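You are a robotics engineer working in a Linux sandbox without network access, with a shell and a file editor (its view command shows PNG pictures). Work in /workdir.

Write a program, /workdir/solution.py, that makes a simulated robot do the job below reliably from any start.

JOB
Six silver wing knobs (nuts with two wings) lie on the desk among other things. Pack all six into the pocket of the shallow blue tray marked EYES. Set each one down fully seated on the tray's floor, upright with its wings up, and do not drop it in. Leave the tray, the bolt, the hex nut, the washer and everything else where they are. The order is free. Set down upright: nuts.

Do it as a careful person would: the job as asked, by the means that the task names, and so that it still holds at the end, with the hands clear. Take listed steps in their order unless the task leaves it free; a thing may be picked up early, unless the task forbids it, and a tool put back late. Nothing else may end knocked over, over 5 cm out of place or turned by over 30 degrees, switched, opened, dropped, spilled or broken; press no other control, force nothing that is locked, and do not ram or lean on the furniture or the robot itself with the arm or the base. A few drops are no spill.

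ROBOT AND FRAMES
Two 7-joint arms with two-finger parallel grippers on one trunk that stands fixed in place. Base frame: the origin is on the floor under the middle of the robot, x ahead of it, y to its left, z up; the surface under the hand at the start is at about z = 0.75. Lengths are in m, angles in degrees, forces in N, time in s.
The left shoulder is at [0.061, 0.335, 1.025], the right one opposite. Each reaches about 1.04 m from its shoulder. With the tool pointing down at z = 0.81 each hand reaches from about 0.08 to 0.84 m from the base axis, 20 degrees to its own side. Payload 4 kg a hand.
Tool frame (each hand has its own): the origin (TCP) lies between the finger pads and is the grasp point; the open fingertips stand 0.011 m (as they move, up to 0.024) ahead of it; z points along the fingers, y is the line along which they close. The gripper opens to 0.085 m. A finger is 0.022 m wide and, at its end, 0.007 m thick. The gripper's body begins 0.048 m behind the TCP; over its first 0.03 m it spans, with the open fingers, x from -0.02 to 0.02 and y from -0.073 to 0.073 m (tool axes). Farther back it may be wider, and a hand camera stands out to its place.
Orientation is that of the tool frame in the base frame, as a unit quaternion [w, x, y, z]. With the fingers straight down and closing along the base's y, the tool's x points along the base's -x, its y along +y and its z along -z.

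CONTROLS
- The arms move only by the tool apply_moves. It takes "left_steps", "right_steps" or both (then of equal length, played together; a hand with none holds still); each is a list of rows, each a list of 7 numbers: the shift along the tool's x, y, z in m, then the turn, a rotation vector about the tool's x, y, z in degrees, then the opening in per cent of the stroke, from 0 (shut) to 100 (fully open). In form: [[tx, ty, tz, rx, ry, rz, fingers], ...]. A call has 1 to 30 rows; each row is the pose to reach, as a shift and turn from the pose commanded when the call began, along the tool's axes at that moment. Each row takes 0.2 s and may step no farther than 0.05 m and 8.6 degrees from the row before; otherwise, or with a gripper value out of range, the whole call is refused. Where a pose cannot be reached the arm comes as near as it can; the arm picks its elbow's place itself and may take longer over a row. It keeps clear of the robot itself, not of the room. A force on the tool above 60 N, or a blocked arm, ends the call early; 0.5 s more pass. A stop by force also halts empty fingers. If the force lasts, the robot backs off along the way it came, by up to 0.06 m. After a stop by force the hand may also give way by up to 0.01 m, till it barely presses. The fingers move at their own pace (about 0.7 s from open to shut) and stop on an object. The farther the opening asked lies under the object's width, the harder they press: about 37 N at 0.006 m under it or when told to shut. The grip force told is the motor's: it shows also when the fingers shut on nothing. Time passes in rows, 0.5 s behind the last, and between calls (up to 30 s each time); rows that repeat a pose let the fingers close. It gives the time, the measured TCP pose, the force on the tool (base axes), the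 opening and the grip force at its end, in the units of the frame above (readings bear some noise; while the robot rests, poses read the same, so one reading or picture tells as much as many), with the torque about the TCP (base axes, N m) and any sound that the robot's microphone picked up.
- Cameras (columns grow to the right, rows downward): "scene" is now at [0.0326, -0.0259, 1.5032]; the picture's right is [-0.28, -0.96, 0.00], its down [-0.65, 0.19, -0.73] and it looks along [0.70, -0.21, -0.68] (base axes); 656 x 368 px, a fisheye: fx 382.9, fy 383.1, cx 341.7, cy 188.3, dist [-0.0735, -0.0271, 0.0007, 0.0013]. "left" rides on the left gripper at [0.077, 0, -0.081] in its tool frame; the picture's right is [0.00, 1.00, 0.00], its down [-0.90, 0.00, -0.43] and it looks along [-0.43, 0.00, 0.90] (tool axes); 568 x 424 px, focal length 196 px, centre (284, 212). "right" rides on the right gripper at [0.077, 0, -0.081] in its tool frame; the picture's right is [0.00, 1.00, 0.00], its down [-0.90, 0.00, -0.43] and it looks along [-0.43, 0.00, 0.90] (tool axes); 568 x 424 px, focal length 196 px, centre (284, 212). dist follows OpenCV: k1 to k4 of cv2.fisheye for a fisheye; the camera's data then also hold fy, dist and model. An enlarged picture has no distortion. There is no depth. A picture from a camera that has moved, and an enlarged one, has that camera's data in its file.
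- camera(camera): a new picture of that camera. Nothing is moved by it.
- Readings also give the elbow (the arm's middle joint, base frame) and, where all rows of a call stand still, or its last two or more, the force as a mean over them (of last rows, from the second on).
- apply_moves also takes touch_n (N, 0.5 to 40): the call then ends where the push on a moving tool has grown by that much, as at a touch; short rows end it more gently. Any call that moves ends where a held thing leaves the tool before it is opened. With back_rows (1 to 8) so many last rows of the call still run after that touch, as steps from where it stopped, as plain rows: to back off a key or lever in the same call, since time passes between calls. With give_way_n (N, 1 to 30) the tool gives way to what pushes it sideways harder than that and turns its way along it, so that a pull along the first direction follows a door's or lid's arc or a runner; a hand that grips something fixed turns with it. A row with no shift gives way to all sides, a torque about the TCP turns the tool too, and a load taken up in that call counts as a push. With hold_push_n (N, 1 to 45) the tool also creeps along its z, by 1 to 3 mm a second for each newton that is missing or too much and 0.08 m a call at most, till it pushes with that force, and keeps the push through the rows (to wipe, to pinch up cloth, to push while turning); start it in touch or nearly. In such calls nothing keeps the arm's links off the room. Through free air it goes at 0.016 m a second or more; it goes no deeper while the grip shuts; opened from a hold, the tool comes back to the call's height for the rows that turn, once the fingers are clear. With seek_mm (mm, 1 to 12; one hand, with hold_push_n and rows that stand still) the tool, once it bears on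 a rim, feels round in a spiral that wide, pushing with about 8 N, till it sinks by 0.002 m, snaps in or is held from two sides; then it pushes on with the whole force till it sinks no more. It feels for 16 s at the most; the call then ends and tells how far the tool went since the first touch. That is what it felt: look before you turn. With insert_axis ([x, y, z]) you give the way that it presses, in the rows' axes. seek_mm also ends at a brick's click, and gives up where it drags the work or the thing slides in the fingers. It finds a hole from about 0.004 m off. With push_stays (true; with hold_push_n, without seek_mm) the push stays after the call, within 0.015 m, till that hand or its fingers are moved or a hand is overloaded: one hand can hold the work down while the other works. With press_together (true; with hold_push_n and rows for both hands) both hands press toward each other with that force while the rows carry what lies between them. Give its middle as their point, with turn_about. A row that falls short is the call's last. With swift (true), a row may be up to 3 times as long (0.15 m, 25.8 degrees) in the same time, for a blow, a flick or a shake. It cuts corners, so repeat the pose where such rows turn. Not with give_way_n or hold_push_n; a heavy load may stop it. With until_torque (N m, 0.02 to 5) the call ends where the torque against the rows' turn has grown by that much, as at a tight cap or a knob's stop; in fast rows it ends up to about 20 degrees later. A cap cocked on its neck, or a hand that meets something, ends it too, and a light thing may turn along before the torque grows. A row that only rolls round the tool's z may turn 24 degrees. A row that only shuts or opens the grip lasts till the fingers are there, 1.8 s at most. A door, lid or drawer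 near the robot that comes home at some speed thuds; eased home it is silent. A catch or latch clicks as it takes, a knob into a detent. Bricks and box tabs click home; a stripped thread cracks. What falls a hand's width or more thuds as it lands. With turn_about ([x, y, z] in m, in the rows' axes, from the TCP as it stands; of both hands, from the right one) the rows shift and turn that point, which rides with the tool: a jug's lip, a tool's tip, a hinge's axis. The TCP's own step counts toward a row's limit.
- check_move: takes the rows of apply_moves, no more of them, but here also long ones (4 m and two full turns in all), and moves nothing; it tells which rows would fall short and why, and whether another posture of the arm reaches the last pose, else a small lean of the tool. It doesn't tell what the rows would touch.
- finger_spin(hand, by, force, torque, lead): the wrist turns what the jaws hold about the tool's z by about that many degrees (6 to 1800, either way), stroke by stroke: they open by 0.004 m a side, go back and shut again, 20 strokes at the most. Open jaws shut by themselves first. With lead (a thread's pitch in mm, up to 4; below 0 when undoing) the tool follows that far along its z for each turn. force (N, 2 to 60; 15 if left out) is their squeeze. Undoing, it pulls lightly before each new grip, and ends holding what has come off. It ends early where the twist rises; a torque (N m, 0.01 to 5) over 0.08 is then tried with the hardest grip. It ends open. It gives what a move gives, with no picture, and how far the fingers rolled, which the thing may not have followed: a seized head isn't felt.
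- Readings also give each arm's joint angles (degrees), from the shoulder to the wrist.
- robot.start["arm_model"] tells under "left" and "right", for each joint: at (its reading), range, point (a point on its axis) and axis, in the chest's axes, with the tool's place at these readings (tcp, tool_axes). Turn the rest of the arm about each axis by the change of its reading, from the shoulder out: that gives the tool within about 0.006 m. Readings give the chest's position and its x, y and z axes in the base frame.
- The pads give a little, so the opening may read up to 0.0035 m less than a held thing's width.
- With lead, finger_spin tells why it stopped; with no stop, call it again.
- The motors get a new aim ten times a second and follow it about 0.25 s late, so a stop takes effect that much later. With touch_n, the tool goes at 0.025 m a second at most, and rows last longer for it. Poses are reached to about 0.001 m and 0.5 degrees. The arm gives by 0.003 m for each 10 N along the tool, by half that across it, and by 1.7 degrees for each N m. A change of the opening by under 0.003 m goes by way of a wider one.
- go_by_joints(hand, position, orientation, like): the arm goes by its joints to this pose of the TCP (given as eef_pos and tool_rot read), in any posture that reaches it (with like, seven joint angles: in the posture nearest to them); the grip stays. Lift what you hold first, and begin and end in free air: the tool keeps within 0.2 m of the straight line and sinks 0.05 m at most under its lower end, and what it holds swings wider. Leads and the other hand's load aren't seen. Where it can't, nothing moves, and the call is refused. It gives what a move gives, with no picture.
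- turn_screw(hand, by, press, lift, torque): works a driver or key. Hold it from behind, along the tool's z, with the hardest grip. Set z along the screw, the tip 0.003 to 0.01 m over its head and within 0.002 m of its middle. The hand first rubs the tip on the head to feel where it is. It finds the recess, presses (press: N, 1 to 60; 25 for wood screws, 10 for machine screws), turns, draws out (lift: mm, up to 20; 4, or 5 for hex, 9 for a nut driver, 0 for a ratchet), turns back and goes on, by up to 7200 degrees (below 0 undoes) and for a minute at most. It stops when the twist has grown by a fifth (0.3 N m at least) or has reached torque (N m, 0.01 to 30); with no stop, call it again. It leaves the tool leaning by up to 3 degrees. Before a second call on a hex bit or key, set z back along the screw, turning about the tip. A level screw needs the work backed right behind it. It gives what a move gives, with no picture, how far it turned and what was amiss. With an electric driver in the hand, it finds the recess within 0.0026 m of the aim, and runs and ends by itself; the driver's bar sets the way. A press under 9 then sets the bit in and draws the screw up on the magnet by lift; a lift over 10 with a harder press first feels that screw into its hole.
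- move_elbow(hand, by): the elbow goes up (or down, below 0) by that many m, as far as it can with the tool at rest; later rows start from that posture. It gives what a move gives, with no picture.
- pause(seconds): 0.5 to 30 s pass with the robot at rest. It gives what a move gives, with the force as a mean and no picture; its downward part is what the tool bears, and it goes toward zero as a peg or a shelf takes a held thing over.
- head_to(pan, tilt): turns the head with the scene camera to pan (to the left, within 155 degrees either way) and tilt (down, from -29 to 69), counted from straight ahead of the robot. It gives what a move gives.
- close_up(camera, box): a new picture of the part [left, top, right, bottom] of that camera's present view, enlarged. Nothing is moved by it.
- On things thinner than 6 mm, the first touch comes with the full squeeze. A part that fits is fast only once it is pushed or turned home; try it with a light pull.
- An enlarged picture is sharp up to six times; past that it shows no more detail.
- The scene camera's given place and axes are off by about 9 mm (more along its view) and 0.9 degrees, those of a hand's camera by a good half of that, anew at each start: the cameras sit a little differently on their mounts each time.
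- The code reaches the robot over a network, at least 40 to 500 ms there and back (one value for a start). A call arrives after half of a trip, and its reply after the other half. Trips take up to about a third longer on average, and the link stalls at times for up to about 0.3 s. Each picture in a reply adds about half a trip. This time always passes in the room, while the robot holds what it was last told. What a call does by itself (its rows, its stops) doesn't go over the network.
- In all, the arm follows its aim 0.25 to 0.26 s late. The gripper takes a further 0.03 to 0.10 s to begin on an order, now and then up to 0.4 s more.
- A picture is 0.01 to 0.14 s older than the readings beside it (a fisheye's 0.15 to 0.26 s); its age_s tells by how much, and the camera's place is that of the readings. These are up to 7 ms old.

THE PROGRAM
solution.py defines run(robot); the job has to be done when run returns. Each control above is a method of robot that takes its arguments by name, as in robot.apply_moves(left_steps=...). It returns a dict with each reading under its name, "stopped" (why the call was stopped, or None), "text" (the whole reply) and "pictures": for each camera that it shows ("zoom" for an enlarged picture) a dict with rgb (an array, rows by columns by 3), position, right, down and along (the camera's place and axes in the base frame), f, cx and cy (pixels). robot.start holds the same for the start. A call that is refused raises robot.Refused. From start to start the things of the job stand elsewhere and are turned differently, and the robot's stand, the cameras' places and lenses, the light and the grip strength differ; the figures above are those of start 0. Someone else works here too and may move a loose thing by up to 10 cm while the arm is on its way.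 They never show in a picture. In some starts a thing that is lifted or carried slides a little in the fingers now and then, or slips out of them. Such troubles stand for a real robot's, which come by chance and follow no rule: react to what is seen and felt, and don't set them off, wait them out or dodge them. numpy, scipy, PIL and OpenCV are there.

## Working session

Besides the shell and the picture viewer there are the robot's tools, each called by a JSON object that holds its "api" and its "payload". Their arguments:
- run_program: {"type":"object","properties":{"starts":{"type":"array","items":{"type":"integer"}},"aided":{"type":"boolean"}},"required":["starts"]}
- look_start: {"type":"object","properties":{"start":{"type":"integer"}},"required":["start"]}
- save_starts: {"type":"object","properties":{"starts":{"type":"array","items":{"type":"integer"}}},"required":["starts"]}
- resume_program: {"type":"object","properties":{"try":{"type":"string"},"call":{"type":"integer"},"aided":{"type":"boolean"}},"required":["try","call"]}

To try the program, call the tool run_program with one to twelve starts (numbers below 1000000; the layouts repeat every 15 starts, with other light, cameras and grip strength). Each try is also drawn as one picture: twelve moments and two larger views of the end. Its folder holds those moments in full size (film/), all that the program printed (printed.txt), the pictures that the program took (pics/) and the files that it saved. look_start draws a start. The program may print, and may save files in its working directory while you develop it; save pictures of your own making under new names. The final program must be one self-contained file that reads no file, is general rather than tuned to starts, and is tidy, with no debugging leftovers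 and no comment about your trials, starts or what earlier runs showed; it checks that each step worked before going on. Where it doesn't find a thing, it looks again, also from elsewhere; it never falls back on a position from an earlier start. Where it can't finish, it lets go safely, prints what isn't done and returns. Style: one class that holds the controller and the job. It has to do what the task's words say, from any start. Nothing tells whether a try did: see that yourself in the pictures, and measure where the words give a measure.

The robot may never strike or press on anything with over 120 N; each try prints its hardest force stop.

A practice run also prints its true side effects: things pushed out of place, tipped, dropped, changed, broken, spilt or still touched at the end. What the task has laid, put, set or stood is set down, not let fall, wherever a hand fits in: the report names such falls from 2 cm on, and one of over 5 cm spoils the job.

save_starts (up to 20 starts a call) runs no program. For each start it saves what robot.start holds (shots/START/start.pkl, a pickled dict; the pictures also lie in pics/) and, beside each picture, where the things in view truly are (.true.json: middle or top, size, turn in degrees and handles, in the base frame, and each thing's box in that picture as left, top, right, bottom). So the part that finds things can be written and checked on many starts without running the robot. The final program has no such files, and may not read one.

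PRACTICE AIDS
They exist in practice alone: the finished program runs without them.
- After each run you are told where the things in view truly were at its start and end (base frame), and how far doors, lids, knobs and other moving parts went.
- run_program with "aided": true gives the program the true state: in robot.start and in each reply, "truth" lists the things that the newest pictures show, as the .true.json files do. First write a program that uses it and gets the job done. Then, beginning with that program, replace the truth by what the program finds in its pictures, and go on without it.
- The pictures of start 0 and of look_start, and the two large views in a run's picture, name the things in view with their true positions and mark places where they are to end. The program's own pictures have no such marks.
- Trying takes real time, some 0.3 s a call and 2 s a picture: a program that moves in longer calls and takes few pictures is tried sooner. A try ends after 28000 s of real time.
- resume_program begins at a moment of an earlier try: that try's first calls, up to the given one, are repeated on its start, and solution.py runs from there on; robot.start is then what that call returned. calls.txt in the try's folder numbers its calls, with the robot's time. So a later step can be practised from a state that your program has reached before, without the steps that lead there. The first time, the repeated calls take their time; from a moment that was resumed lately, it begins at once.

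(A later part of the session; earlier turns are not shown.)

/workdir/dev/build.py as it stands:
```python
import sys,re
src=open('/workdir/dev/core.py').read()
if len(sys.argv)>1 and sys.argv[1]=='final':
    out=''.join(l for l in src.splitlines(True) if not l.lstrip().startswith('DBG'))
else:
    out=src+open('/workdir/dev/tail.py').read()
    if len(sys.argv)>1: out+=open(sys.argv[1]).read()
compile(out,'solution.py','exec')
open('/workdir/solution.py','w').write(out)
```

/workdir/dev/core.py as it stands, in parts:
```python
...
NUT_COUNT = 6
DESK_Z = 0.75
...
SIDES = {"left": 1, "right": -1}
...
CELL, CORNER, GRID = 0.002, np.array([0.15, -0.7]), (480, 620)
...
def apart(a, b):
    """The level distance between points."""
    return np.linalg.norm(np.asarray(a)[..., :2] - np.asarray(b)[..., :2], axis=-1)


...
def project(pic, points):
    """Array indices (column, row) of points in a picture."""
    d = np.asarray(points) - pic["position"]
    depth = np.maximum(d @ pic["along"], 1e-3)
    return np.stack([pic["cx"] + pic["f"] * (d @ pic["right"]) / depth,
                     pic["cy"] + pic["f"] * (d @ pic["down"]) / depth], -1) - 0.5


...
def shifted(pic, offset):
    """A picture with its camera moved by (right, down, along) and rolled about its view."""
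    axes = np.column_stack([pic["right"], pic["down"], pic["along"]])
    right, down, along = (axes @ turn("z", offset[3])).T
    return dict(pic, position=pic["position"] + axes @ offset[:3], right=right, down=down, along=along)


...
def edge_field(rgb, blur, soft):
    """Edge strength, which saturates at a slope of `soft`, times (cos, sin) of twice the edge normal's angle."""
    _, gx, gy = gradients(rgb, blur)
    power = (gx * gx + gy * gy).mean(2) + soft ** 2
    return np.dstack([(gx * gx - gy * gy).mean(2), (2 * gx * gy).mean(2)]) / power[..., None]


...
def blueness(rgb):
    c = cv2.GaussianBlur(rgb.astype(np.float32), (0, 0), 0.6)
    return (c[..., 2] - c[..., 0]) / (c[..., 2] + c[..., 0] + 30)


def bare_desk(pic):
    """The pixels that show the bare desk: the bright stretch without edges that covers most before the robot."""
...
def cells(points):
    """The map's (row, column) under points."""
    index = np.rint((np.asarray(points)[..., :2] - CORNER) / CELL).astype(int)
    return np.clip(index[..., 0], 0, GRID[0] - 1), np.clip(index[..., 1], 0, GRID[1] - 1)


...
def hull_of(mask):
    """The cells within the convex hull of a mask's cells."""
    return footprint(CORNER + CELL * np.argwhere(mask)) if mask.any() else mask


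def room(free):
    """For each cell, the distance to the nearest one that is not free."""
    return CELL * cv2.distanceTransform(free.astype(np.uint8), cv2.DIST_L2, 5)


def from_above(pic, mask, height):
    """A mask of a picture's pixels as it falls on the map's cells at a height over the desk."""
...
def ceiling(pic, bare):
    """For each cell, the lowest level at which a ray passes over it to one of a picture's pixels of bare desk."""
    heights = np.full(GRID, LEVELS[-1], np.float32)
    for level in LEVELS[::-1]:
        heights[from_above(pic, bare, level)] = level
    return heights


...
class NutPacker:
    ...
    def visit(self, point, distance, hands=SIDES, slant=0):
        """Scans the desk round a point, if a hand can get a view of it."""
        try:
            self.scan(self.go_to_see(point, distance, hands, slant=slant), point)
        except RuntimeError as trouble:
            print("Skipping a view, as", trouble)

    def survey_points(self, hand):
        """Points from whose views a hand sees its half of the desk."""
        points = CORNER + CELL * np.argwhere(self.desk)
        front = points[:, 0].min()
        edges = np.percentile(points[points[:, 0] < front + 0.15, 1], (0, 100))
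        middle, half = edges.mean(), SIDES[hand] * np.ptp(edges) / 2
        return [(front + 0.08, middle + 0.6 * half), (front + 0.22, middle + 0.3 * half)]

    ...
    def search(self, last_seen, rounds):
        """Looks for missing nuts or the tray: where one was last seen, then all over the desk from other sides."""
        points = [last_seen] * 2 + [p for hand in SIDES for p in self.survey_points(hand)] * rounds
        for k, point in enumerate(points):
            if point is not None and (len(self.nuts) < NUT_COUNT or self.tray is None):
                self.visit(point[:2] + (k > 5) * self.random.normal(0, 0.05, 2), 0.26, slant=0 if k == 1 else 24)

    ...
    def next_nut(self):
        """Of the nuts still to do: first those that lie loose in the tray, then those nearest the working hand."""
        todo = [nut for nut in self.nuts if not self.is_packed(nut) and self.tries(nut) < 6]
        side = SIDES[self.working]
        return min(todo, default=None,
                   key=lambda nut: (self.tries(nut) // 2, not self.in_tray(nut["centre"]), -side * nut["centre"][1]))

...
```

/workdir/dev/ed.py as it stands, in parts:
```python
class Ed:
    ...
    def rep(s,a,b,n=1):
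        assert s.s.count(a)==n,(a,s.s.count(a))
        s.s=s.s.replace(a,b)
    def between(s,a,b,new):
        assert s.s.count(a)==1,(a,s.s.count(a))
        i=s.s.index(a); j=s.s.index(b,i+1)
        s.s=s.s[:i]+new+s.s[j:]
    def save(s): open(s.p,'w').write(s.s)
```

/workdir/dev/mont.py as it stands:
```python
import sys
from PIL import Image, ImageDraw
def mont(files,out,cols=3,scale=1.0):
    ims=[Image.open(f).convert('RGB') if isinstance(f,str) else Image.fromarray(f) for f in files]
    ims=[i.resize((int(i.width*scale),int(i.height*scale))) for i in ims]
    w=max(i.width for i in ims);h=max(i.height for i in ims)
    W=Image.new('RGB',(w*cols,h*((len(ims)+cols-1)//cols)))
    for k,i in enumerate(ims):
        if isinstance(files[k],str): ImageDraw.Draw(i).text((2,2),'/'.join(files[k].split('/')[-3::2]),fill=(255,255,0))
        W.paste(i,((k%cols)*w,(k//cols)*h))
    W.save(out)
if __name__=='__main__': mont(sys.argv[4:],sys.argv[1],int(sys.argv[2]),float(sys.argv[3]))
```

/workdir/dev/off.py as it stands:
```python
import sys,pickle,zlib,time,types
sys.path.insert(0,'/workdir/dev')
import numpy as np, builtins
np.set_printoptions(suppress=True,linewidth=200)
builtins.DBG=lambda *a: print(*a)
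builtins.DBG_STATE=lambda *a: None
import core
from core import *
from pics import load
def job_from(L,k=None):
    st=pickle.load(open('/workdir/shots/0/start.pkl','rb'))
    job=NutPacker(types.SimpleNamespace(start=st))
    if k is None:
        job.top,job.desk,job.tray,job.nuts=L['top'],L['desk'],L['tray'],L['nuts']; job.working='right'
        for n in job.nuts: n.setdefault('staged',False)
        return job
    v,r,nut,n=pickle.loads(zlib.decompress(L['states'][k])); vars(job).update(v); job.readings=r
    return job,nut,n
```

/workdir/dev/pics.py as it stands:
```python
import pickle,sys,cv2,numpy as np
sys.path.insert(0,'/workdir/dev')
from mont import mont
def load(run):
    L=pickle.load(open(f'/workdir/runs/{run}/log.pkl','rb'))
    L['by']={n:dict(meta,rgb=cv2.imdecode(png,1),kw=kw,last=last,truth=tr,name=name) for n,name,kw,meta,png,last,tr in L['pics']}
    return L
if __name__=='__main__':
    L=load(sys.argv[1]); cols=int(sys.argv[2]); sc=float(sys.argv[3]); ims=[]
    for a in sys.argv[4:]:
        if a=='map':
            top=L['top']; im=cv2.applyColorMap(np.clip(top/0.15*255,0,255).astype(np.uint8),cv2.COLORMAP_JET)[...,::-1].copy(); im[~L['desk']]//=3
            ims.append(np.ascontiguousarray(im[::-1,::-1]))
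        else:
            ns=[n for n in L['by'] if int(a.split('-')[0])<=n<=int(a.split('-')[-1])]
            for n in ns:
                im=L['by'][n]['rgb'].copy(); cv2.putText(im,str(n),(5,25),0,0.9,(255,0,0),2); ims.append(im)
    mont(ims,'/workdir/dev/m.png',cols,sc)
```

View /workdir/dev/m.png

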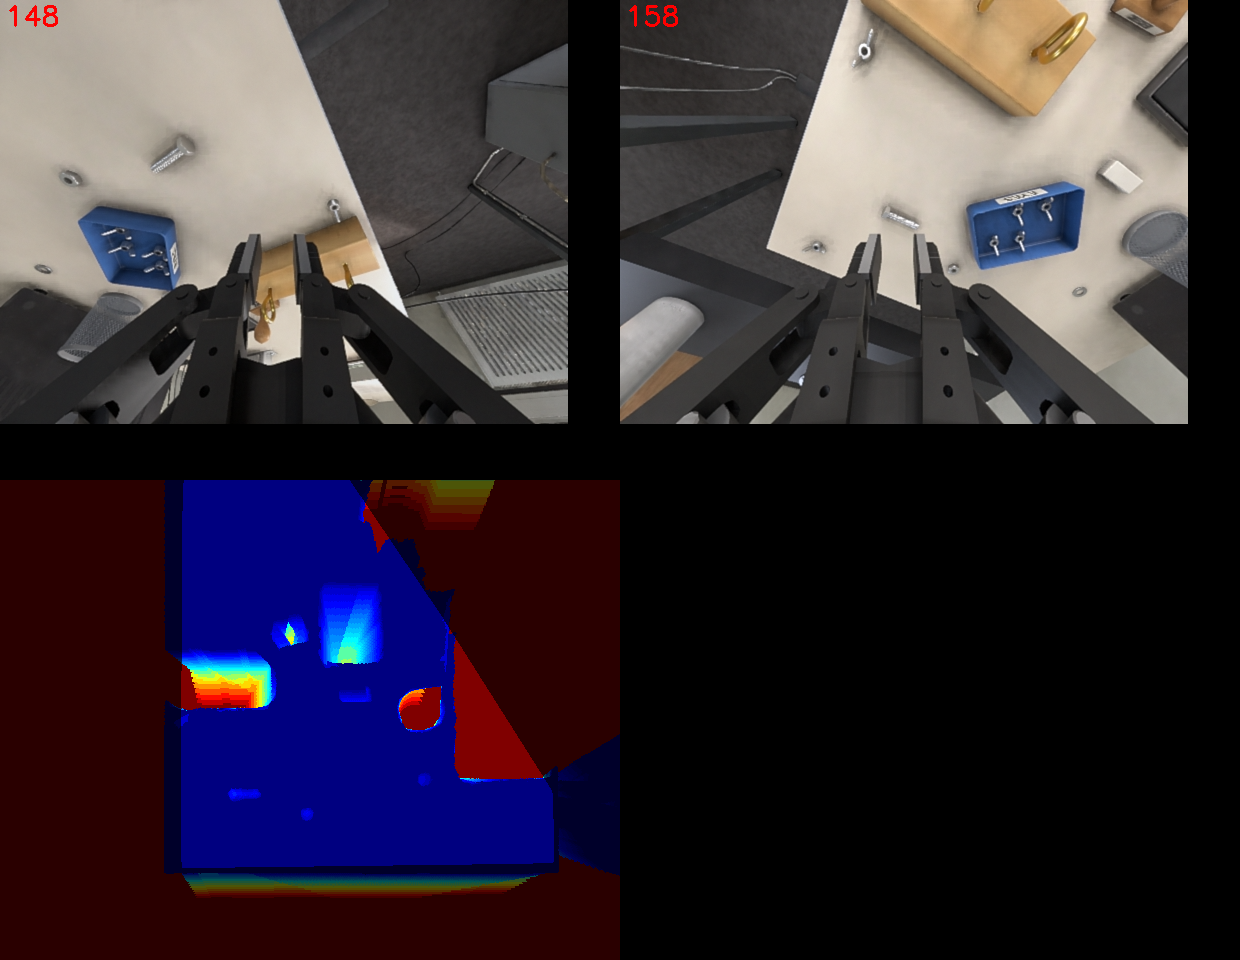

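```bash
cd /workdir/dev; cat > t19.py <<'E'
from off import *
from mont import mont
L=load(sys.argv[1]); tx,ty=map(float,sys.argv[2:4]); ims=[]
for n in map(int,sys.argv[4:]):
    p=L['by'][n]; pic=shifted(p,L['mounts'][p['kw']['camera']])
    bare, blue = bare_desk(pic), blueness(pic["rgb"]) > 0.15
    plain = from_above(pic, bare | blue, 0.006)
    things = hull_of(plain) & ~plain & from_above(pic, np.ones_like(bare), 0.006)
    girth = ndimage.gaussian_filter(room(things), 1)
    pk = (girth == ndimage.maximum_filter(girth, 11)) & (girth > 0.002)
    u=ndimage.uniform_filter(plain * 1.0, 41)
    for k in np.argwhere(pk):
        q=CORNER+CELL*k
        if apart(q,(tx,ty))<0.05: print(n,q,girth[tuple(k)],u[tuple(k)])
    im=np.dstack([plain*120,plain*120+pk*135,np.clip(girth*12000,0,255)]).astype(np.uint8)
    r,c=cells(np.array([tx,ty])); ims.append(cv2.resize(np.ascontiguousarray(im[r-50:r+50,c-50:c+50][::-1,::-1]),None,fx=4,fy=4,interpolation=0))
    o=pic['rgb'].copy(); o[bare>0,0]//=2; ims.append(o)
mont(ims,'m.png',2,1)
E
python t19.py 010_start46 0.632 0.179 148 158
```

```text
148 [0.64  0.178] 0.016479963 0.35157644259369386
158 [0.658 0.178] 0.016007217 0.23795359904818641
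```

View /workdir/dev/m.png

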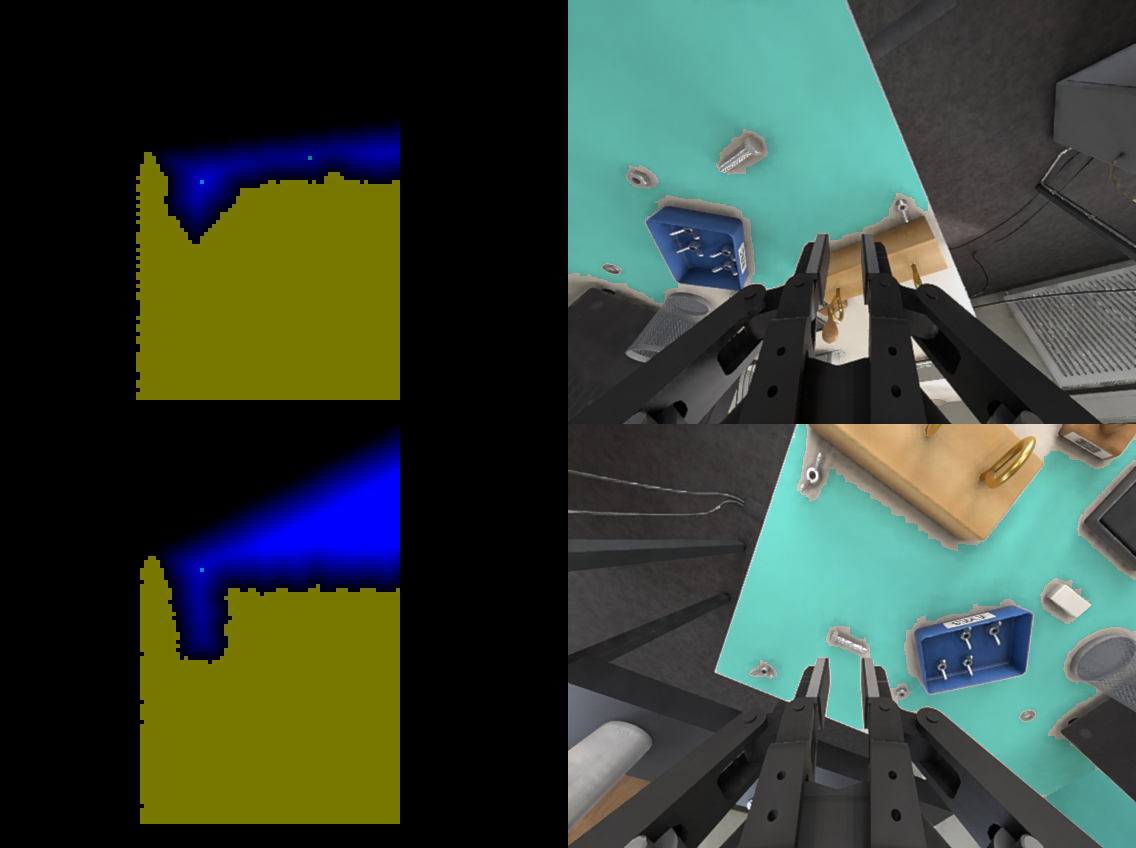

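```bash
cd /workdir/dev; ls ../runs | tr '\n' ' '; cat > t20.py <<'E'
from off import *
import glob,os
builtins.DBG=lambda *a:None
def warp(pic,img,height):
    lens = np.array([[pic["f"], 0, pic["cx"] - 0.5], [0, pic["f"], pic["cy"] - 0.5], [0, 0, 1]])
    plane = np.column_stack([(0, CELL, 0), (CELL, 0, 0), (*CORNER, DESK_Z + height) - pic["position"]])
    H = lens @ np.array([pic["right"], pic["down"], pic["along"]]) @ plane
    return cv2.warpPerspective(img,H,GRID[::-1],flags=cv2.INTER_LINEAR|cv2.WARP_INVERSE_MAP)
D=[]
for run in sorted(os.listdir('../runs')):
    if run[:3] not in ('008','009','010'): continue
    L=load(run)
    for n,p in L['by'].items():
        if p['name']!='camera' or not p['truth']: continue
        pic=shifted(p,L['mounts'][p['kw']['camera']])
        nuts=np.array([t['centre'] for t in p['truth'] if t['name']=='wing nut' and t['centre'][2]<0.775]).reshape(-1,3)
        held=p['last'][p['kw']['camera']+'_grip_force']>5
        if held: continue
        tray=L['tray']
        D.append((run,n,{k:pic[k] for k in ('rgb','position','right','down','along','f','cx','cy')},nuts,L['desk'],tray))
print(len(D))
pickle.dump([(r,n,dict(p,rgb=cv2.imencode('.png',p['rgb'])[1]),nu,np.packbits(d),t) for r,n,p,nu,d,t in D],open('spots_data.pkl','wb'))
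E
time python t20.py
```

```text
002_start0 003_start0 004_start1 004_start10 004_start11 004_start12 004_start13 004_start17 004_start19 004_start21 004_start22 004_start29 004_start5 004_start8 005_start0 006_start0 007_start1 007_start10 007_start11 007_start12 007_start5 007_start8 008_start31 008_start32 008_start33 008_start34 008_start35 008_start36 008_start37 008_start38 008_start39 008_start41 008_start43 008_start44 009_start30 009_start32 009_start34 009_start39 010_start46 010_start50 010_start53 010_start55 010_start56 010_start57 010_start58 778
real	0m54.155s
user	0m48.072s
sys	0m4.531s
```

```bash
cd /workdir/dev; cat > t21.py <<'E'
from off import *
builtins.DBG=lambda *a:None
def warp(pic,img,height):
    lens = np.array([[pic["f"], 0, pic["cx"] - 0.5], [0, pic["f"], pic["cy"] - 0.5], [0, 0, 1]])
    plane = np.column_stack([(0, CELL, 0), (CELL, 0, 0), (*CORNER, DESK_Z + height) - pic["position"]])
    H = lens @ np.array([pic["right"], pic["down"], pic["along"]]) @ plane
    return cv2.warpPerspective(img,H,GRID[::-1],flags=cv2.INTER_LINEAR|cv2.WARP_INVERSE_MAP)
D=pickle.load(open('spots_data.pkl','rb'))[::2]
variants=[(0.7,0.06,3.5),(0.7,0.03,3.5),(0.7,0.06,5),(0.7,0.1,3.5)]
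R=[]
for run,n,pic,nuts,desk,tray in D:
    pic['rgb']=cv2.imdecode(pic['rgb'],1); desk=np.unpackbits(desk)[:GRID[0]*GRID[1]].reshape(GRID)>0
    bare, blue = bare_desk(pic), blueness(pic["rgb"]) > 0.15
    plain = from_above(pic, bare | blue, 0.006)
    seen=from_above(pic, np.ones_like(bare), 0.006)
    things = hull_of(plain) & ~plain & seen
    girth = ndimage.gaussian_filter(room(things), 1)
    u=ndimage.uniform_filter(plain * 1.0, 41); near=room(~desk)<0.06
    old = (girth == ndimage.maximum_filter(girth, 11)) & (girth > 0.0045) & (girth < 0.022)&(u>0.4)&near
    rec=dict(run=run,n=n,old=CORNER+CELL*np.argwhere(old),nuts=nuts,eye=pic['position'],tray=tray)
    uv=project(pic,nuts); light=cv2.blur(pic['rgb'].mean(2),(9,9))
    ok=np.all((uv>15)&(uv<np.array([568,424])-15),1)
    rec['ok']=ok; rec['uv']=uv
    for v in variants:
        f=warp(pic,edge_field(pic['rgb'],v[0],v[1]),0.008)
        b=lambda x: cv2.GaussianBlur(x,(0,0),v[2])
        busy=b(np.linalg.norm(f,axis=2))-np.linalg.norm(b(f),axis=2)
        pk=(busy==ndimage.maximum_filter(busy,11))&(busy>0.03)&near&(u>0.1)&seen
        k=np.argwhere(pk); rec[v]=np.c_[CORNER+CELL*k,busy[pk],u[pk]]
    R.append(rec)
pickle.dump((variants,R),open('t21.pkl','wb'))
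E
time python t21.py; cat > t22.py <<'E'
from off import *
variants,R=pickle.load(open('t21.pkl','rb'))
def ev(get,name,show=False):
    hit=tot=fp=0; hit_t=tot_t=0; miss=[]
    for r in R:
        c=get(r); c=c[apart(c,r['eye'])<0.25]
        for nut,ok,uv in zip(r['nuts'],r['ok'],r['uv']):
            if ok and apart(nut,r['eye'])<0.23:
                h=len(c) and apart(c,nut).min()<0.011
                if nut[2]>0.762: tot_t+=1; hit_t+=h
                else:
                    tot+=1; hit+=h
                    if not h: miss.append((r['run'],r['n'],uv))
        fp+=sum(not len(r['nuts']) or apart(r['nuts'],p).min()>0.02 for p in c)
    print(name,'desk %d/%d tray %d/%d fp/pic %.1f'%(hit,tot,hit_t,tot_t,fp/len(R)))
    return miss
if __name__=='__main__':
  ev(lambda r:r['old'],'old')
  for v in variants:
    for th in (0.05,0.08,0.11,0.15,0.2):
        for u in (0.15,0.3):
            ev(lambda r:r[v][(r[v][:,2]>th)&(r[v][:,3]>u)],(v,th,u))
E
python t22.py
```

```text
old desk 549/694 tray 274/553 fp/pic 6.8
((0.7, 0.06, 3.5), 0.05, 0.15) desk 629/694 tray 470/553 fp/pic 18.8
((0.7, 0.06, 3.5), 0.05, 0.3) desk 628/694 tray 467/553 fp/pic 15.1
((0.7, 0.06, 3.5), 0.08, 0.15) desk 629/694 tray 470/553 fp/pic 17.7
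((0.7, 0.06, 3.5), 0.08, 0.3) desk 628/694 tray 467/553 fp/pic 14.4
((0.7, 0.06, 3.5), 0.11, 0.15) desk 629/694 tray 470/553 fp/pic 16.7
((0.7, 0.06, 3.5), 0.11, 0.3) desk 628/694 tray 467/553 fp/pic 13.8
((0.7, 0.06, 3.5), 0.15, 0.15) desk 628/694 tray 470/553 fp/pic 15.7
((0.7, 0.06, 3.5), 0.15, 0.3) desk 627/694 tray 467/553 fp/pic 13.1
((0.7, 0.06, 3.5), 0.2, 0.15) desk 627/694 tray 469/553 fp/pic 13.9
((0.7, 0.06, 3.5), 0.2, 0.3) desk 626/694 tray 467/553 fp/pic 11.6
((0.7, 0.03, 3.5), 0.05, 0.15) desk 593/694 tray 375/553 fp/pic 20.5
((0.7, 0.03, 3.5), 0.05, 0.3) desk 591/694 tray 372/553 fp/pic 16.1
((0.7, 0.03, 3.5), 0.08, 0.15) desk 593/694 tray 375/553 fp/pic 19.8
((0.7, 0.03, 3.5), 0.08, 0.3) desk 591/694 tray 372/553 fp/pic 15.6
((0.7, 0.03, 3.5), 0.11, 0.15) desk 593/694 tray 375/553 fp/pic 19.4
((0.7, 0.03, 3.5), 0.11, 0.3) desk 591/694 tray 372/553 fp/pic 15.3
((0.7, 0.03, 3.5), 0.15, 0.15) desk 593/694 tray 375/553 fp/pic 18.8
((0.7, 0.03, 3.5), 0.15, 0.3) desk 591/694 tray 372/553 fp/pic 14.8
((0.7, 0.03, 3.5), 0.2, 0.15) desk 592/694 tray 375/553 fp/pic 17.4
((0.7, 0.03, 3.5), 0.2, 0.3) desk 590/694 tray 372/553 fp/pic 14.0
((0.7, 0.06, 5), 0.05, 0.15) desk 602/694 tray 177/553 fp/pic 14.4
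((0.7, 0.06, 5), 0.05, 0.3) desk 600/694 tray 177/553 fp/pic 11.3
((0.7, 0.06, 5), 0.08, 0.15) desk 602/694 tray 177/553 fp/pic 13.8
((0.7, 0.06, 5), 0.08, 0.3) desk 600/694 tray 177/553 fp/pic 11.0
((0.7, 0.06, 5), 0.11, 0.15) desk 601/694 tray 177/553 fp/pic 13.1
((0.7, 0.06, 5), 0.11, 0.3) desk 599/694 tray 177/553 fp/pic 10.5
((0.7, 0.06, 5), 0.15, 0.15) desk 599/694 tray 177/553 fp/pic 11.7
((0.7, 0.06, 5), 0.15, 0.3) desk 597/694 tray 177/553 fp/pic 9.3
((0.7, 0.06, 5), 0.2, 0.15) desk 588/694 tray 176/553 fp/pic 9.8
((0.7, 0.06, 5), 0.2, 0.3) desk 586/694 tray 176/553 fp/pic 7.7
((0.7, 0.1, 3.5), 0.05, 0.15) desk 629/694 tray 513/553 fp/pic 17.0
((0.7, 0.1, 3.5), 0.05, 0.3) desk 628/694 tray 510/553 fp/pic 14.2
((0.7, 0.1, 3.5), 0.08, 0.15) desk 629/694 tray 513/553 fp/pic 16.1
((0.7, 0.1, 3.5), 0.08, 0.3) desk 628/694 tray 510/553 fp/pic 13.6
((0.7, 0.1, 3.5), 0.11, 0.15) desk 627/694 tray 512/553 fp/pic 14.9
((0.7, 0.1, 3.5), 0.11, 0.3) desk 626/694 tray 510/553 fp/pic 12.6
((0.7, 0.1, 3.5), 0.15, 0.15) desk 626/694 tray 512/553 fp/pic 13.0
((0.7, 0.1, 3.5), 0.15, 0.3) desk 625/694 tray 510/553 fp/pic 11.0
((0.7, 0.1, 3.5), 0.2, 0.15) desk 613/694 tray 508/553 fp/pic 10.4
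((0.7, 0.1, 3.5), 0.2, 0.3) desk 612/694 tray 507/553 fp/pic 8.7
real	3m37.050s
user	3m12.915s
sys	0m31.005s
```

```bash
cd /workdir/dev; cat > t23.py <<'E'
from t22 import *
from mont import mont
D={(r,n):p for r,n,p,*_ in pickle.load(open('spots_data.pkl','rb'))[::2]}
v=(0.7,0.1,3.5); get=lambda r:r[v][(r[v][:,2]>0.13)&(r[v][:,3]>0.2)]
miss=ev(get,'new'); ims=[]
for run,n,uv in miss:
    im=cv2.imdecode(D[run,n]['rgb'],1); im=cv2.copyMakeBorder(im,40,40,40,40,0); u,w=uv.astype(int)
    c=cv2.resize(im[w:w+80,u:u+80],None,fx=1.3,fy=1.3); cv2.putText(c,'%s %d'%(run[-2:],n),(2,12),0,0.4,(255,0,0),1); ims.append(c)
mont(ims,'m.png',12,1)
ims=[]
for r in R[3::43]:
    p=D[r['run'],r['n']]; im=cv2.imdecode(p['rgb'],1)
    for c in get(r):
        if apart(c,r['eye'])<0.25:
            uv=project(p,np.r_[c[:2],0.758]).astype(int); cv2.circle(im,tuple(uv.tolist()),6,(255,0,0),1)
    ims.append(im)
mont(ims[:9],'m2.png',3,0.8)
E
python t23.py
```

```text
new desk 627/694 tray 512/553 fp/pic 13.6
```

View /workdir/dev/m.png

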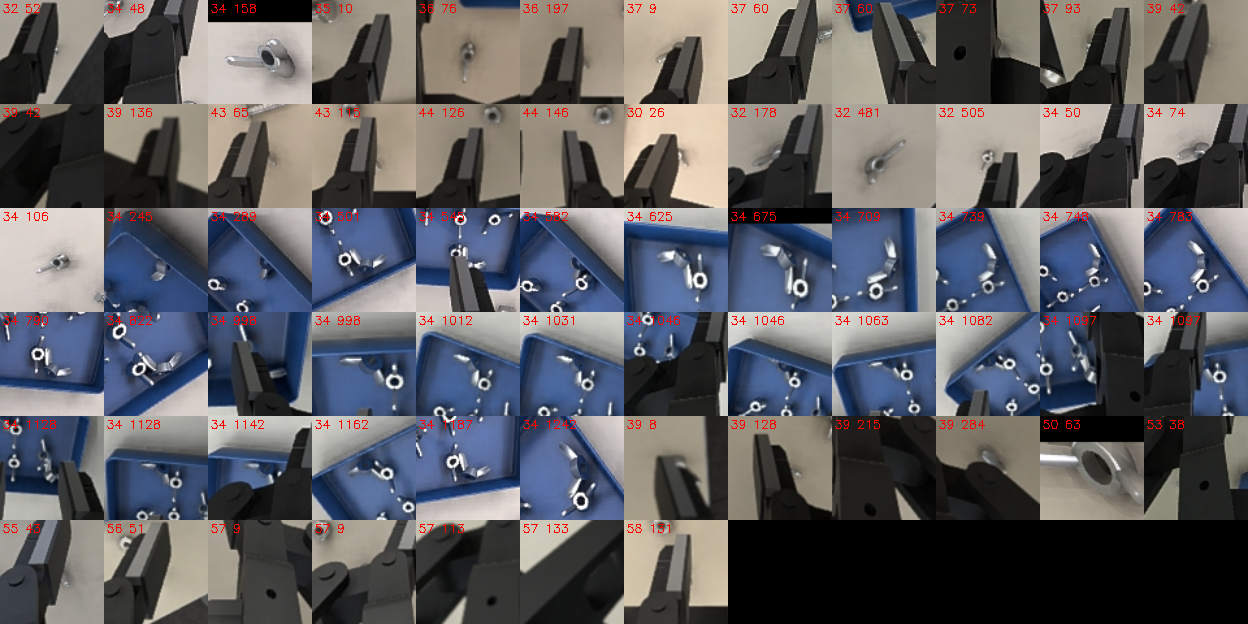

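View /workdir/dev/m2.png

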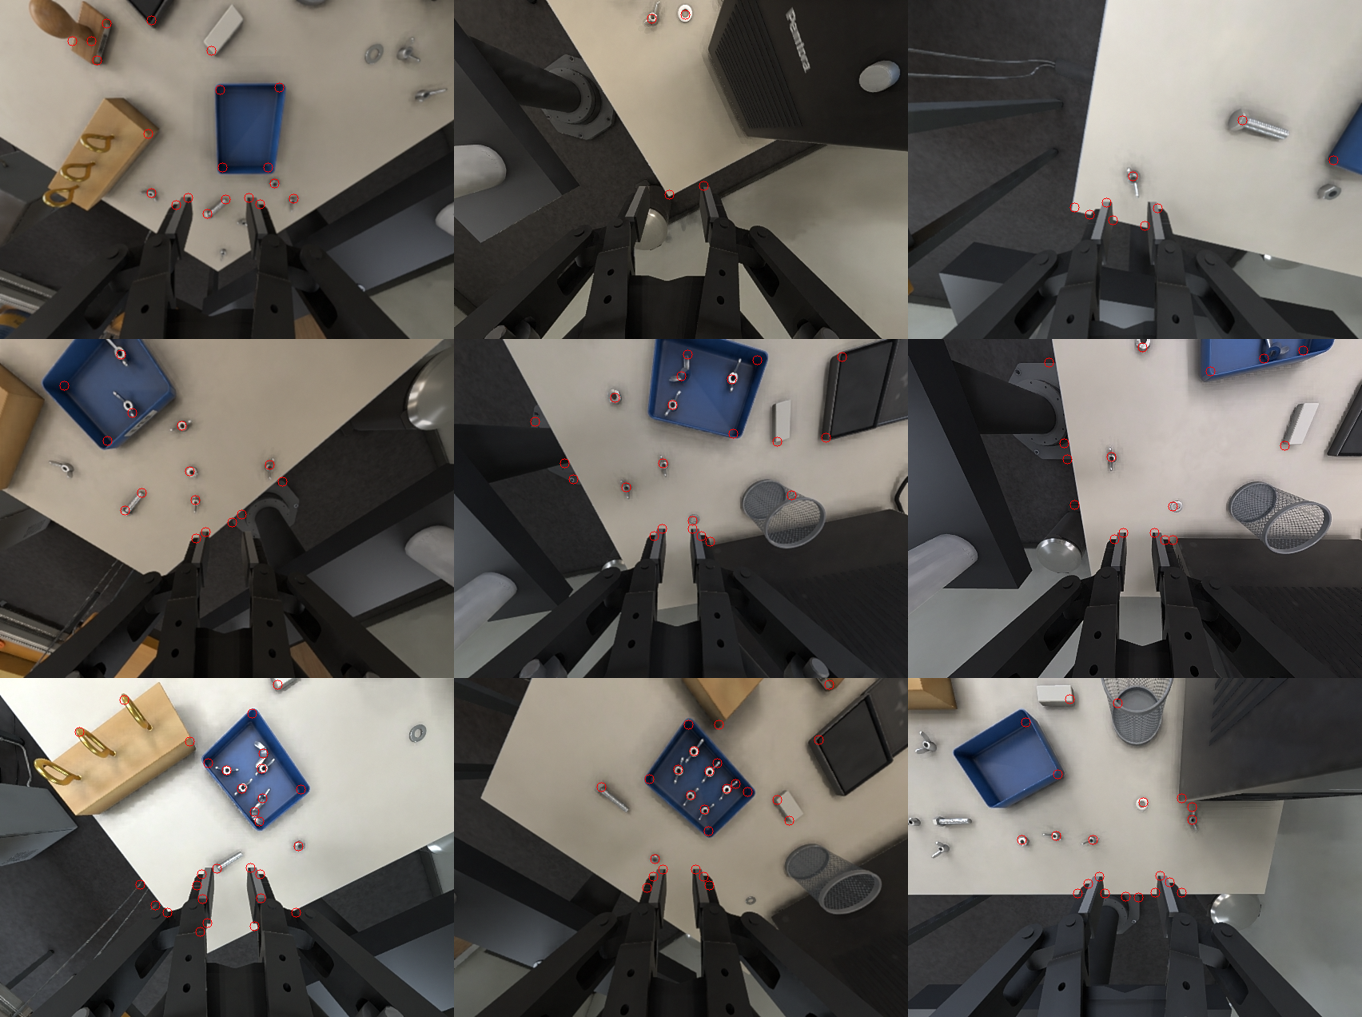

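```bash
cd /workdir/dev; cat > t24.py <<'E'
from off import *
builtins.DBG=lambda *a:None
def warp(pic,img,height):
    lens = np.array([[pic["f"], 0, pic["cx"] - 0.5], [0, pic["f"], pic["cy"] - 0.5], [0, 0, 1]])
    plane = np.column_stack([(0, CELL, 0), (CELL, 0, 0), (*CORNER, DESK_Z + height) - pic["position"]])
    H = lens @ np.array([pic["right"], pic["down"], pic["along"]]) @ plane
    return cv2.warpPerspective(img,H,GRID[::-1],flags=cv2.INTER_LINEAR|cv2.WARP_INVERSE_MAP)
D=pickle.load(open('spots_data.pkl','rb'))[::2]
variants=['lin5','lin7','both']
R=[]
for run,n,pic,nuts,desk,tray in D:
    pic['rgb']=cv2.imdecode(pic['rgb'],1); desk=np.unpackbits(desk)[:GRID[0]*GRID[1]].reshape(GRID)>0
    bare, blue = bare_desk(pic), blueness(pic["rgb"]) > 0.15
    plain = from_above(pic, bare | blue, 0.006)
    seen=from_above(pic, np.ones_like(bare), 0.006)
    u=cv2.blur(plain * 1.0, (41,41)); near=room(~desk)<0.06
    rec=dict(run=run,n=n,nuts=nuts,eye=pic['position'],tray=tray)
    uv=project(pic,nuts)
    ok=np.all((uv>15)&(uv<np.array([568,424])-15),1)
    rec['ok']=ok; rec['uv']=uv
    g=cv2.GaussianBlur(pic['rgb'].min(2).astype(np.float32),(0,0),0.6); g/=np.percentile(g,90)
    w=warp(pic,g,0.008)
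    b=lambda x: cv2.GaussianBlur(x,(0,0),3.5)
    f=warp(pic,edge_field(pic['rgb'],0.7,0.1),0.008)
    busy=b(np.linalg.norm(f,axis=2))-np.linalg.norm(b(f),axis=2)
    for v in variants:
        k=cv2.getStructuringElement(cv2.MORPH_ELLIPSE,(5,5) if v=='lin5' else (7,7))
        thin=b(cv2.morphologyEx(w,cv2.MORPH_CLOSE,k)-cv2.morphologyEx(w,cv2.MORPH_OPEN,k))
        m=thin if v!='both' else np.sqrt(np.maximum(thin*busy,0))
        pk=(m==cv2.dilate(m,np.ones((11,11))))&(m>0.02)&near&(u>0.1)&seen
        k=np.argwhere(pk); rec[v]=np.c_[CORNER+CELL*k,m[pk],u[pk],busy[pk],thin[pk]]
    R.append(rec)
pickle.dump((variants,R),open('t21.pkl','wb'))
E
time python t24.py; cat > t25.py <<'E'
from t22 import *
for v in variants:
    for th in (0.04,0.06,0.08,0.1,0.12):
        for b in (0,0.06,0.12):
            ev(lambda r:r[v][(r[v][:,5]>th)&(r[v][:,3]>0.2)&(r[v][:,4]>b)],(v,th,b))
E
python t25.py
```

```text
('lin5', 0.04, 0) desk 635/694 tray 509/553 fp/pic 9.4
('lin5', 0.04, 0.06) desk 635/694 tray 509/553 fp/pic 6.2
('lin5', 0.04, 0.12) desk 632/694 tray 508/553 fp/pic 4.3
('lin5', 0.06, 0) desk 634/694 tray 509/553 fp/pic 6.6
('lin5', 0.06, 0.06) desk 634/694 tray 509/553 fp/pic 4.3
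('lin5', 0.06, 0.12) desk 631/694 tray 508/553 fp/pic 2.9
('lin5', 0.08, 0) desk 630/694 tray 508/553 fp/pic 4.8
('lin5', 0.08, 0.06) desk 630/694 tray 508/553 fp/pic 3.2
('lin5', 0.08, 0.12) desk 627/694 tray 507/553 fp/pic 2.2
('lin5', 0.1, 0) desk 610/694 tray 508/553 fp/pic 3.4
('lin5', 0.1, 0.06) desk 610/694 tray 508/553 fp/pic 2.4
('lin5', 0.1, 0.12) desk 607/694 tray 507/553 fp/pic 1.7
('lin5', 0.12, 0) desk 547/694 tray 500/553 fp/pic 2.4
('lin5', 0.12, 0.06) desk 547/694 tray 500/553 fp/pic 1.8
('lin5', 0.12, 0.12) desk 546/694 tray 500/553 fp/pic 1.4
('lin7', 0.04, 0) desk 612/694 tray 506/553 fp/pic 11.9
('lin7', 0.04, 0.06) desk 612/694 tray 506/553 fp/pic 7.2
('lin7', 0.04, 0.12) desk 608/694 tray 504/553 fp/pic 5.1
('lin7', 0.06, 0) desk 611/694 tray 506/553 fp/pic 9.4
('lin7', 0.06, 0.06) desk 611/694 tray 506/553 fp/pic 5.7
('lin7', 0.06, 0.12) desk 608/694 tray 504/553 fp/pic 4.0
('lin7', 0.08, 0) desk 610/694 tray 506/553 fp/pic 7.5
('lin7', 0.08, 0.06) desk 610/694 tray 506/553 fp/pic 4.6
('lin7', 0.08, 0.12) desk 607/694 tray 504/553 fp/pic 3.3
('lin7', 0.1, 0) desk 609/694 tray 506/553 fp/pic 6.0
('lin7', 0.1, 0.06) desk 609/694 tray 506/553 fp/pic 3.7
('lin7', 0.1, 0.12) desk 606/694 tray 504/553 fp/pic 2.6
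('lin7', 0.12, 0) desk 601/694 tray 506/553 fp/pic 4.9
('lin7', 0.12, 0.06) desk 601/694 tray 506/553 fp/pic 3.2
('lin7', 0.12, 0.12) desk 598/694 tray 504/553 fp/pic 2.2
('both', 0.04, 0) desk 624/694 tray 517/553 fp/pic 13.2
('both', 0.04, 0.06) desk 624/694 tray 517/553 fp/pic 12.2
('both', 0.04, 0.12) desk 622/694 tray 517/553 fp/pic 10.7
('both', 0.06, 0) desk 621/694 tray 517/553 fp/pic 10.5
('both', 0.06, 0.06) desk 621/694 tray 517/553 fp/pic 9.7
('both', 0.06, 0.12) desk 620/694 tray 517/553 fp/pic 8.5
('both', 0.08, 0) desk 620/694 tray 517/553 fp/pic 8.0
('both', 0.08, 0.06) desk 620/694 tray 517/553 fp/pic 7.4
('both', 0.08, 0.12) desk 619/694 tray 517/553 fp/pic 6.5
('both', 0.1, 0) desk 619/694 tray 517/553 fp/pic 6.3
('both', 0.1, 0.06) desk 619/694 tray 517/553 fp/pic 5.9
('both', 0.1, 0.12) desk 618/694 tray 517/553 fp/pic 5.1
('both', 0.12, 0) desk 608/694 tray 517/553 fp/pic 4.9
('both', 0.12, 0.06) desk 608/694 tray 517/553 fp/pic 4.6
('both', 0.12, 0.12) desk 607/694 tray 517/553 fp/pic 4.1
real	1m39.843s
user	1m30.407s
sys	0m11.607s
```

```bash
cd /workdir/dev; cp core.py core_v2.py; cat ed.py; cat > e20.py <<'E'
from ed import Ed
e=Ed()
e.between('def from_above(pic, mask, height):','def ceiling(pic, bare):','''def from_above(pic, image, height):
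    """A picture's image (of floats) or mask as it falls on the map's cells at a height over the desk."""
    lens = np.array([[pic["f"], 0, pic["cx"] - 0.5], [0, pic["f"], pic["cy"] - 0.5], [0, 0, 1]])
    plane = np.column_stack([(0, CELL, 0), (CELL, 0, 0), (*CORNER, DESK_Z + height) - pic["position"]])
    warp = lens @ np.array([pic["right"], pic["down"], pic["along"]]) @ plane
    if image.dtype.kind == "f":
        return cv2.warpPerspective(image, warp, GRID[::-1], flags=cv2.INTER_LINEAR | cv2.WARP_INVERSE_MAP)
    ahead = warp[2, 0] * np.arange(GRID[1]) + warp[2, 1] * np.arange(GRID[0])[:, None] > -warp[2, 2]
    mask = cv2.warpPerspective(image.astype(np.uint8), warp, GRID[::-1], flags=cv2.INTER_NEAREST | cv2.WARP_INVERSE_MAP)
    return (mask > 0) & ahead


def glints(pic):
    """The cells at which a picture has a peak of fine detail with edges in all directions, as on small metal parts."""
    def blurred(image):
        return cv2.GaussianBlur(image, (0, 0), 3.5)

    light = cv2.GaussianBlur(pic["rgb"].min(2).astype(np.float32), (0, 0), 0.6)
    light = from_above(pic, light / np.percentile(light, 90), 0.008)
    disc = cv2.getStructuringElement(cv2.MORPH_ELLIPSE, (5, 5))
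    detail = blurred(cv2.morphologyEx(light, cv2.MORPH_CLOSE, disc) - cv2.morphologyEx(light, cv2.MORPH_OPEN, disc))
    edges = from_above(pic, edge_field(pic["rgb"], 0.7, 0.1), 0.008)
    crossing = blurred(np.linalg.norm(edges, axis=2)) - np.linalg.norm(blurred(edges), axis=2)
    return (detail == ndimage.maximum_filter(detail, 11)) & (detail > 0.055) & (crossing > 0.06)


''')
e.between('        things = hull_of(plain) & ~plain','        for label in np.unique','''        peaks = glints(pic) & (ndimage.uniform_filter(plain * 1.0, 41) > 0.2) & (room(~self.desk) < 0.06)
        labels = ndimage.label(~plain)[0]
''')
e.rep('''[(*np.round(CORNER + CELL * k, 3).tolist(), round(1000 * float(girth[tuple(k)]), 1)) for k in np.argwhere(peaks)]''','''[np.round(CORNER + CELL * k, 3).tolist() for k in np.argwhere(peaks)]''')
e.save()
E
python e20.py; sed -n '/def look(self/,/def update_tray/p' core.py
```

```text
class Ed:
    def __init__(s,path='/workdir/dev/core.py'): s.p=path; s.s=open(path).read()
    def rep(s,a,b,n=1):
        assert s.s.count(a)==n,(a,s.s.count(a))
        s.s=s.s.replace(a,b)
    def between(s,a,b,new):
        assert s.s.count(a)==1,(a,s.s.count(a))
        i=s.s.index(a); j=s.s.index(b,i+1)
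        s.s=s.s[:i]+new+s.s[j:]
    def save(s): open(s.p,'w').write(s.s)
    def look(self, hand):
        """Takes a picture with a hand and updates the tray and the map; returns it and where small things lie."""
        pic = self.robot.camera(camera=hand)["pictures"][hand]
        pic = shifted(pic, self.mounts[hand])
        bare, blue = bare_desk(pic), blueness(pic["rgb"]) > 0.15
        self.carve(pic, bare)
        self.update_tray(pic, blue)
        plain = from_above(pic, bare | blue, 0.006)
        peaks = glints(pic) & (ndimage.uniform_filter(plain * 1.0, 41) > 0.2) & (room(~self.desk) < 0.06)
        labels = ndimage.label(~plain)[0]
        for label in np.unique(labels[peaks & (self.top == 0)]):
            if 0 < (labels == label).sum() * CELL ** 2 < 0.002:
                self.top[labels == label] = np.maximum(self.top[labels == label], 0.012)
        open_desk = room(from_above(pic, bare, 0.006))
        self.nuts = [nut for nut in self.nuts if open_desk[cells(nut["centre"])] < 0.004]
        self.erase_known()
        DBG("      spots", [np.round(CORNER + CELL * k, 3).tolist() for k in np.argwhere(peaks)])
        return pic, CORNER + CELL * np.argwhere(peaks)

    def update_tray(self, pic, blue):
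```

```bash
cd /workdir/dev; cat > e21.py <<'E'
from ed import Ed
e=Ed()
e.between('    def search(self, last_seen, rounds):','    # ------------------------------------------------------------------------------------------------','''    def search(self, last_seen, thoroughly):
        """Looks for missing nuts or the tray: where one was last seen, then all over the desk from other sides."""
        points = [last_seen] * 2 + [point for hand in SIDES for point in self.survey_points(hand)]
        if thoroughly:
            grid = np.mgrid[0.2:1:0.12, -0.65:0.5:0.12].reshape(2, -1).T + 0.12 * self.random.random(2)
            grid = grid[(self.desk & (self.top < 0.03))[cells(grid)]]
            points += list(grid[grid[:, 0] < grid[:, 0].min() + 0.4])
        for k, point in enumerate(points):
            if point is not None and (len(self.nuts) < NUT_COUNT or self.tray is None):
                self.visit(point, 0.26, slant=0 if k == 1 else 24)

''')
e.rep('self.search(last_seen, 1 if self.next_nut() else 3)','self.search(last_seen, thoroughly=self.tray is None or self.next_nut() is None)')
e.rep('new and apart(spot, near) < 0.25','new and apart(spot, near) < 0.3')
e.save()
E
python e21.py; sed -n '/def survey(self/,/def holding/p' core.py; python build.py; grep -n "#14[0-8] " ../runs/010_start46/dbg.txt | cut -c1-100
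```

```text
    def survey(self):
        for hand in SIDES:
            self.take_turn(hand)
            self.calibrate(hand)
            self.scan(hand, self.pose(hand))
            for point in self.survey_points(hand):
                self.visit(point, 0.32, [hand])

    def search(self, last_seen, thoroughly):
        """Looks for missing nuts or the tray: where one was last seen, then all over the desk from other sides."""
        points = [last_seen] * 2 + [point for hand in SIDES for point in self.survey_points(hand)]
        if thoroughly:
            grid = np.mgrid[0.2:1:0.12, -0.65:0.5:0.12].reshape(2, -1).T + 0.12 * self.random.random(2)
            grid = grid[(self.desk & (self.top < 0.03))[cells(grid)]]
            points += list(grid[grid[:, 0] < grid[:, 0].min() + 0.4])
        for k, point in enumerate(points):
            if point is not None and (len(self.nuts) < NUT_COUNT or self.tray is None):
                self.visit(point, 0.26, slant=0 if k == 1 else 24)

    # --------------------------------------------------------------------------------------------------- job

    def holding(self, hand):
303:#140 apply_moves right t=259.9 rows=3 p=[0.5983, 0.1177, 0.8185] w=0.0277 F=[0.2, -0.3, -0.6] j=
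305:#141 apply_moves right t=261.1 rows=3 p=[0.5956, 0.1182, 0.8062] w=0.0277 F=[0.1, -0.7, -0.1] j=
307:#142 apply_moves right t=262.5 rows=4 p=[0.5972, 0.1184, 0.787] w=0.0277 F=[0.3, 0.2, -0.3] j=[ 
308:#143 apply_moves right t=264.1 rows=5 p=[0.598, 0.1182, 0.7782] w=0.0277 F=[0.5, 0.2, 0.0] j=[ 2
309:#144 apply_moves right t=265.1 rows=2 p=[0.5983, 0.1186, 0.7786] w=0.0000 F=[0.5, 0.0, 0.8] j=[ 
311:#145 apply_moves right t=266.1 rows=2 p=[0.5982, 0.1187, 0.7785] w=0.0206 F=[-1.2, 0.4, 0.1] j=[
312:#146 apply_moves right t=268.1 rows=7 p=[0.5982, 0.119, 0.8403] w=0.0206 F=[0.1, 0.1, -0.8] j=[ 
314:#147 apply_moves right t=270.1 rows=7 p=[0.5457, 0.1483, 0.8959] w=0.0206 F=[-0.6, 0.1, -0.6] j=
315:#148 camera {'camera': 'right'}
```

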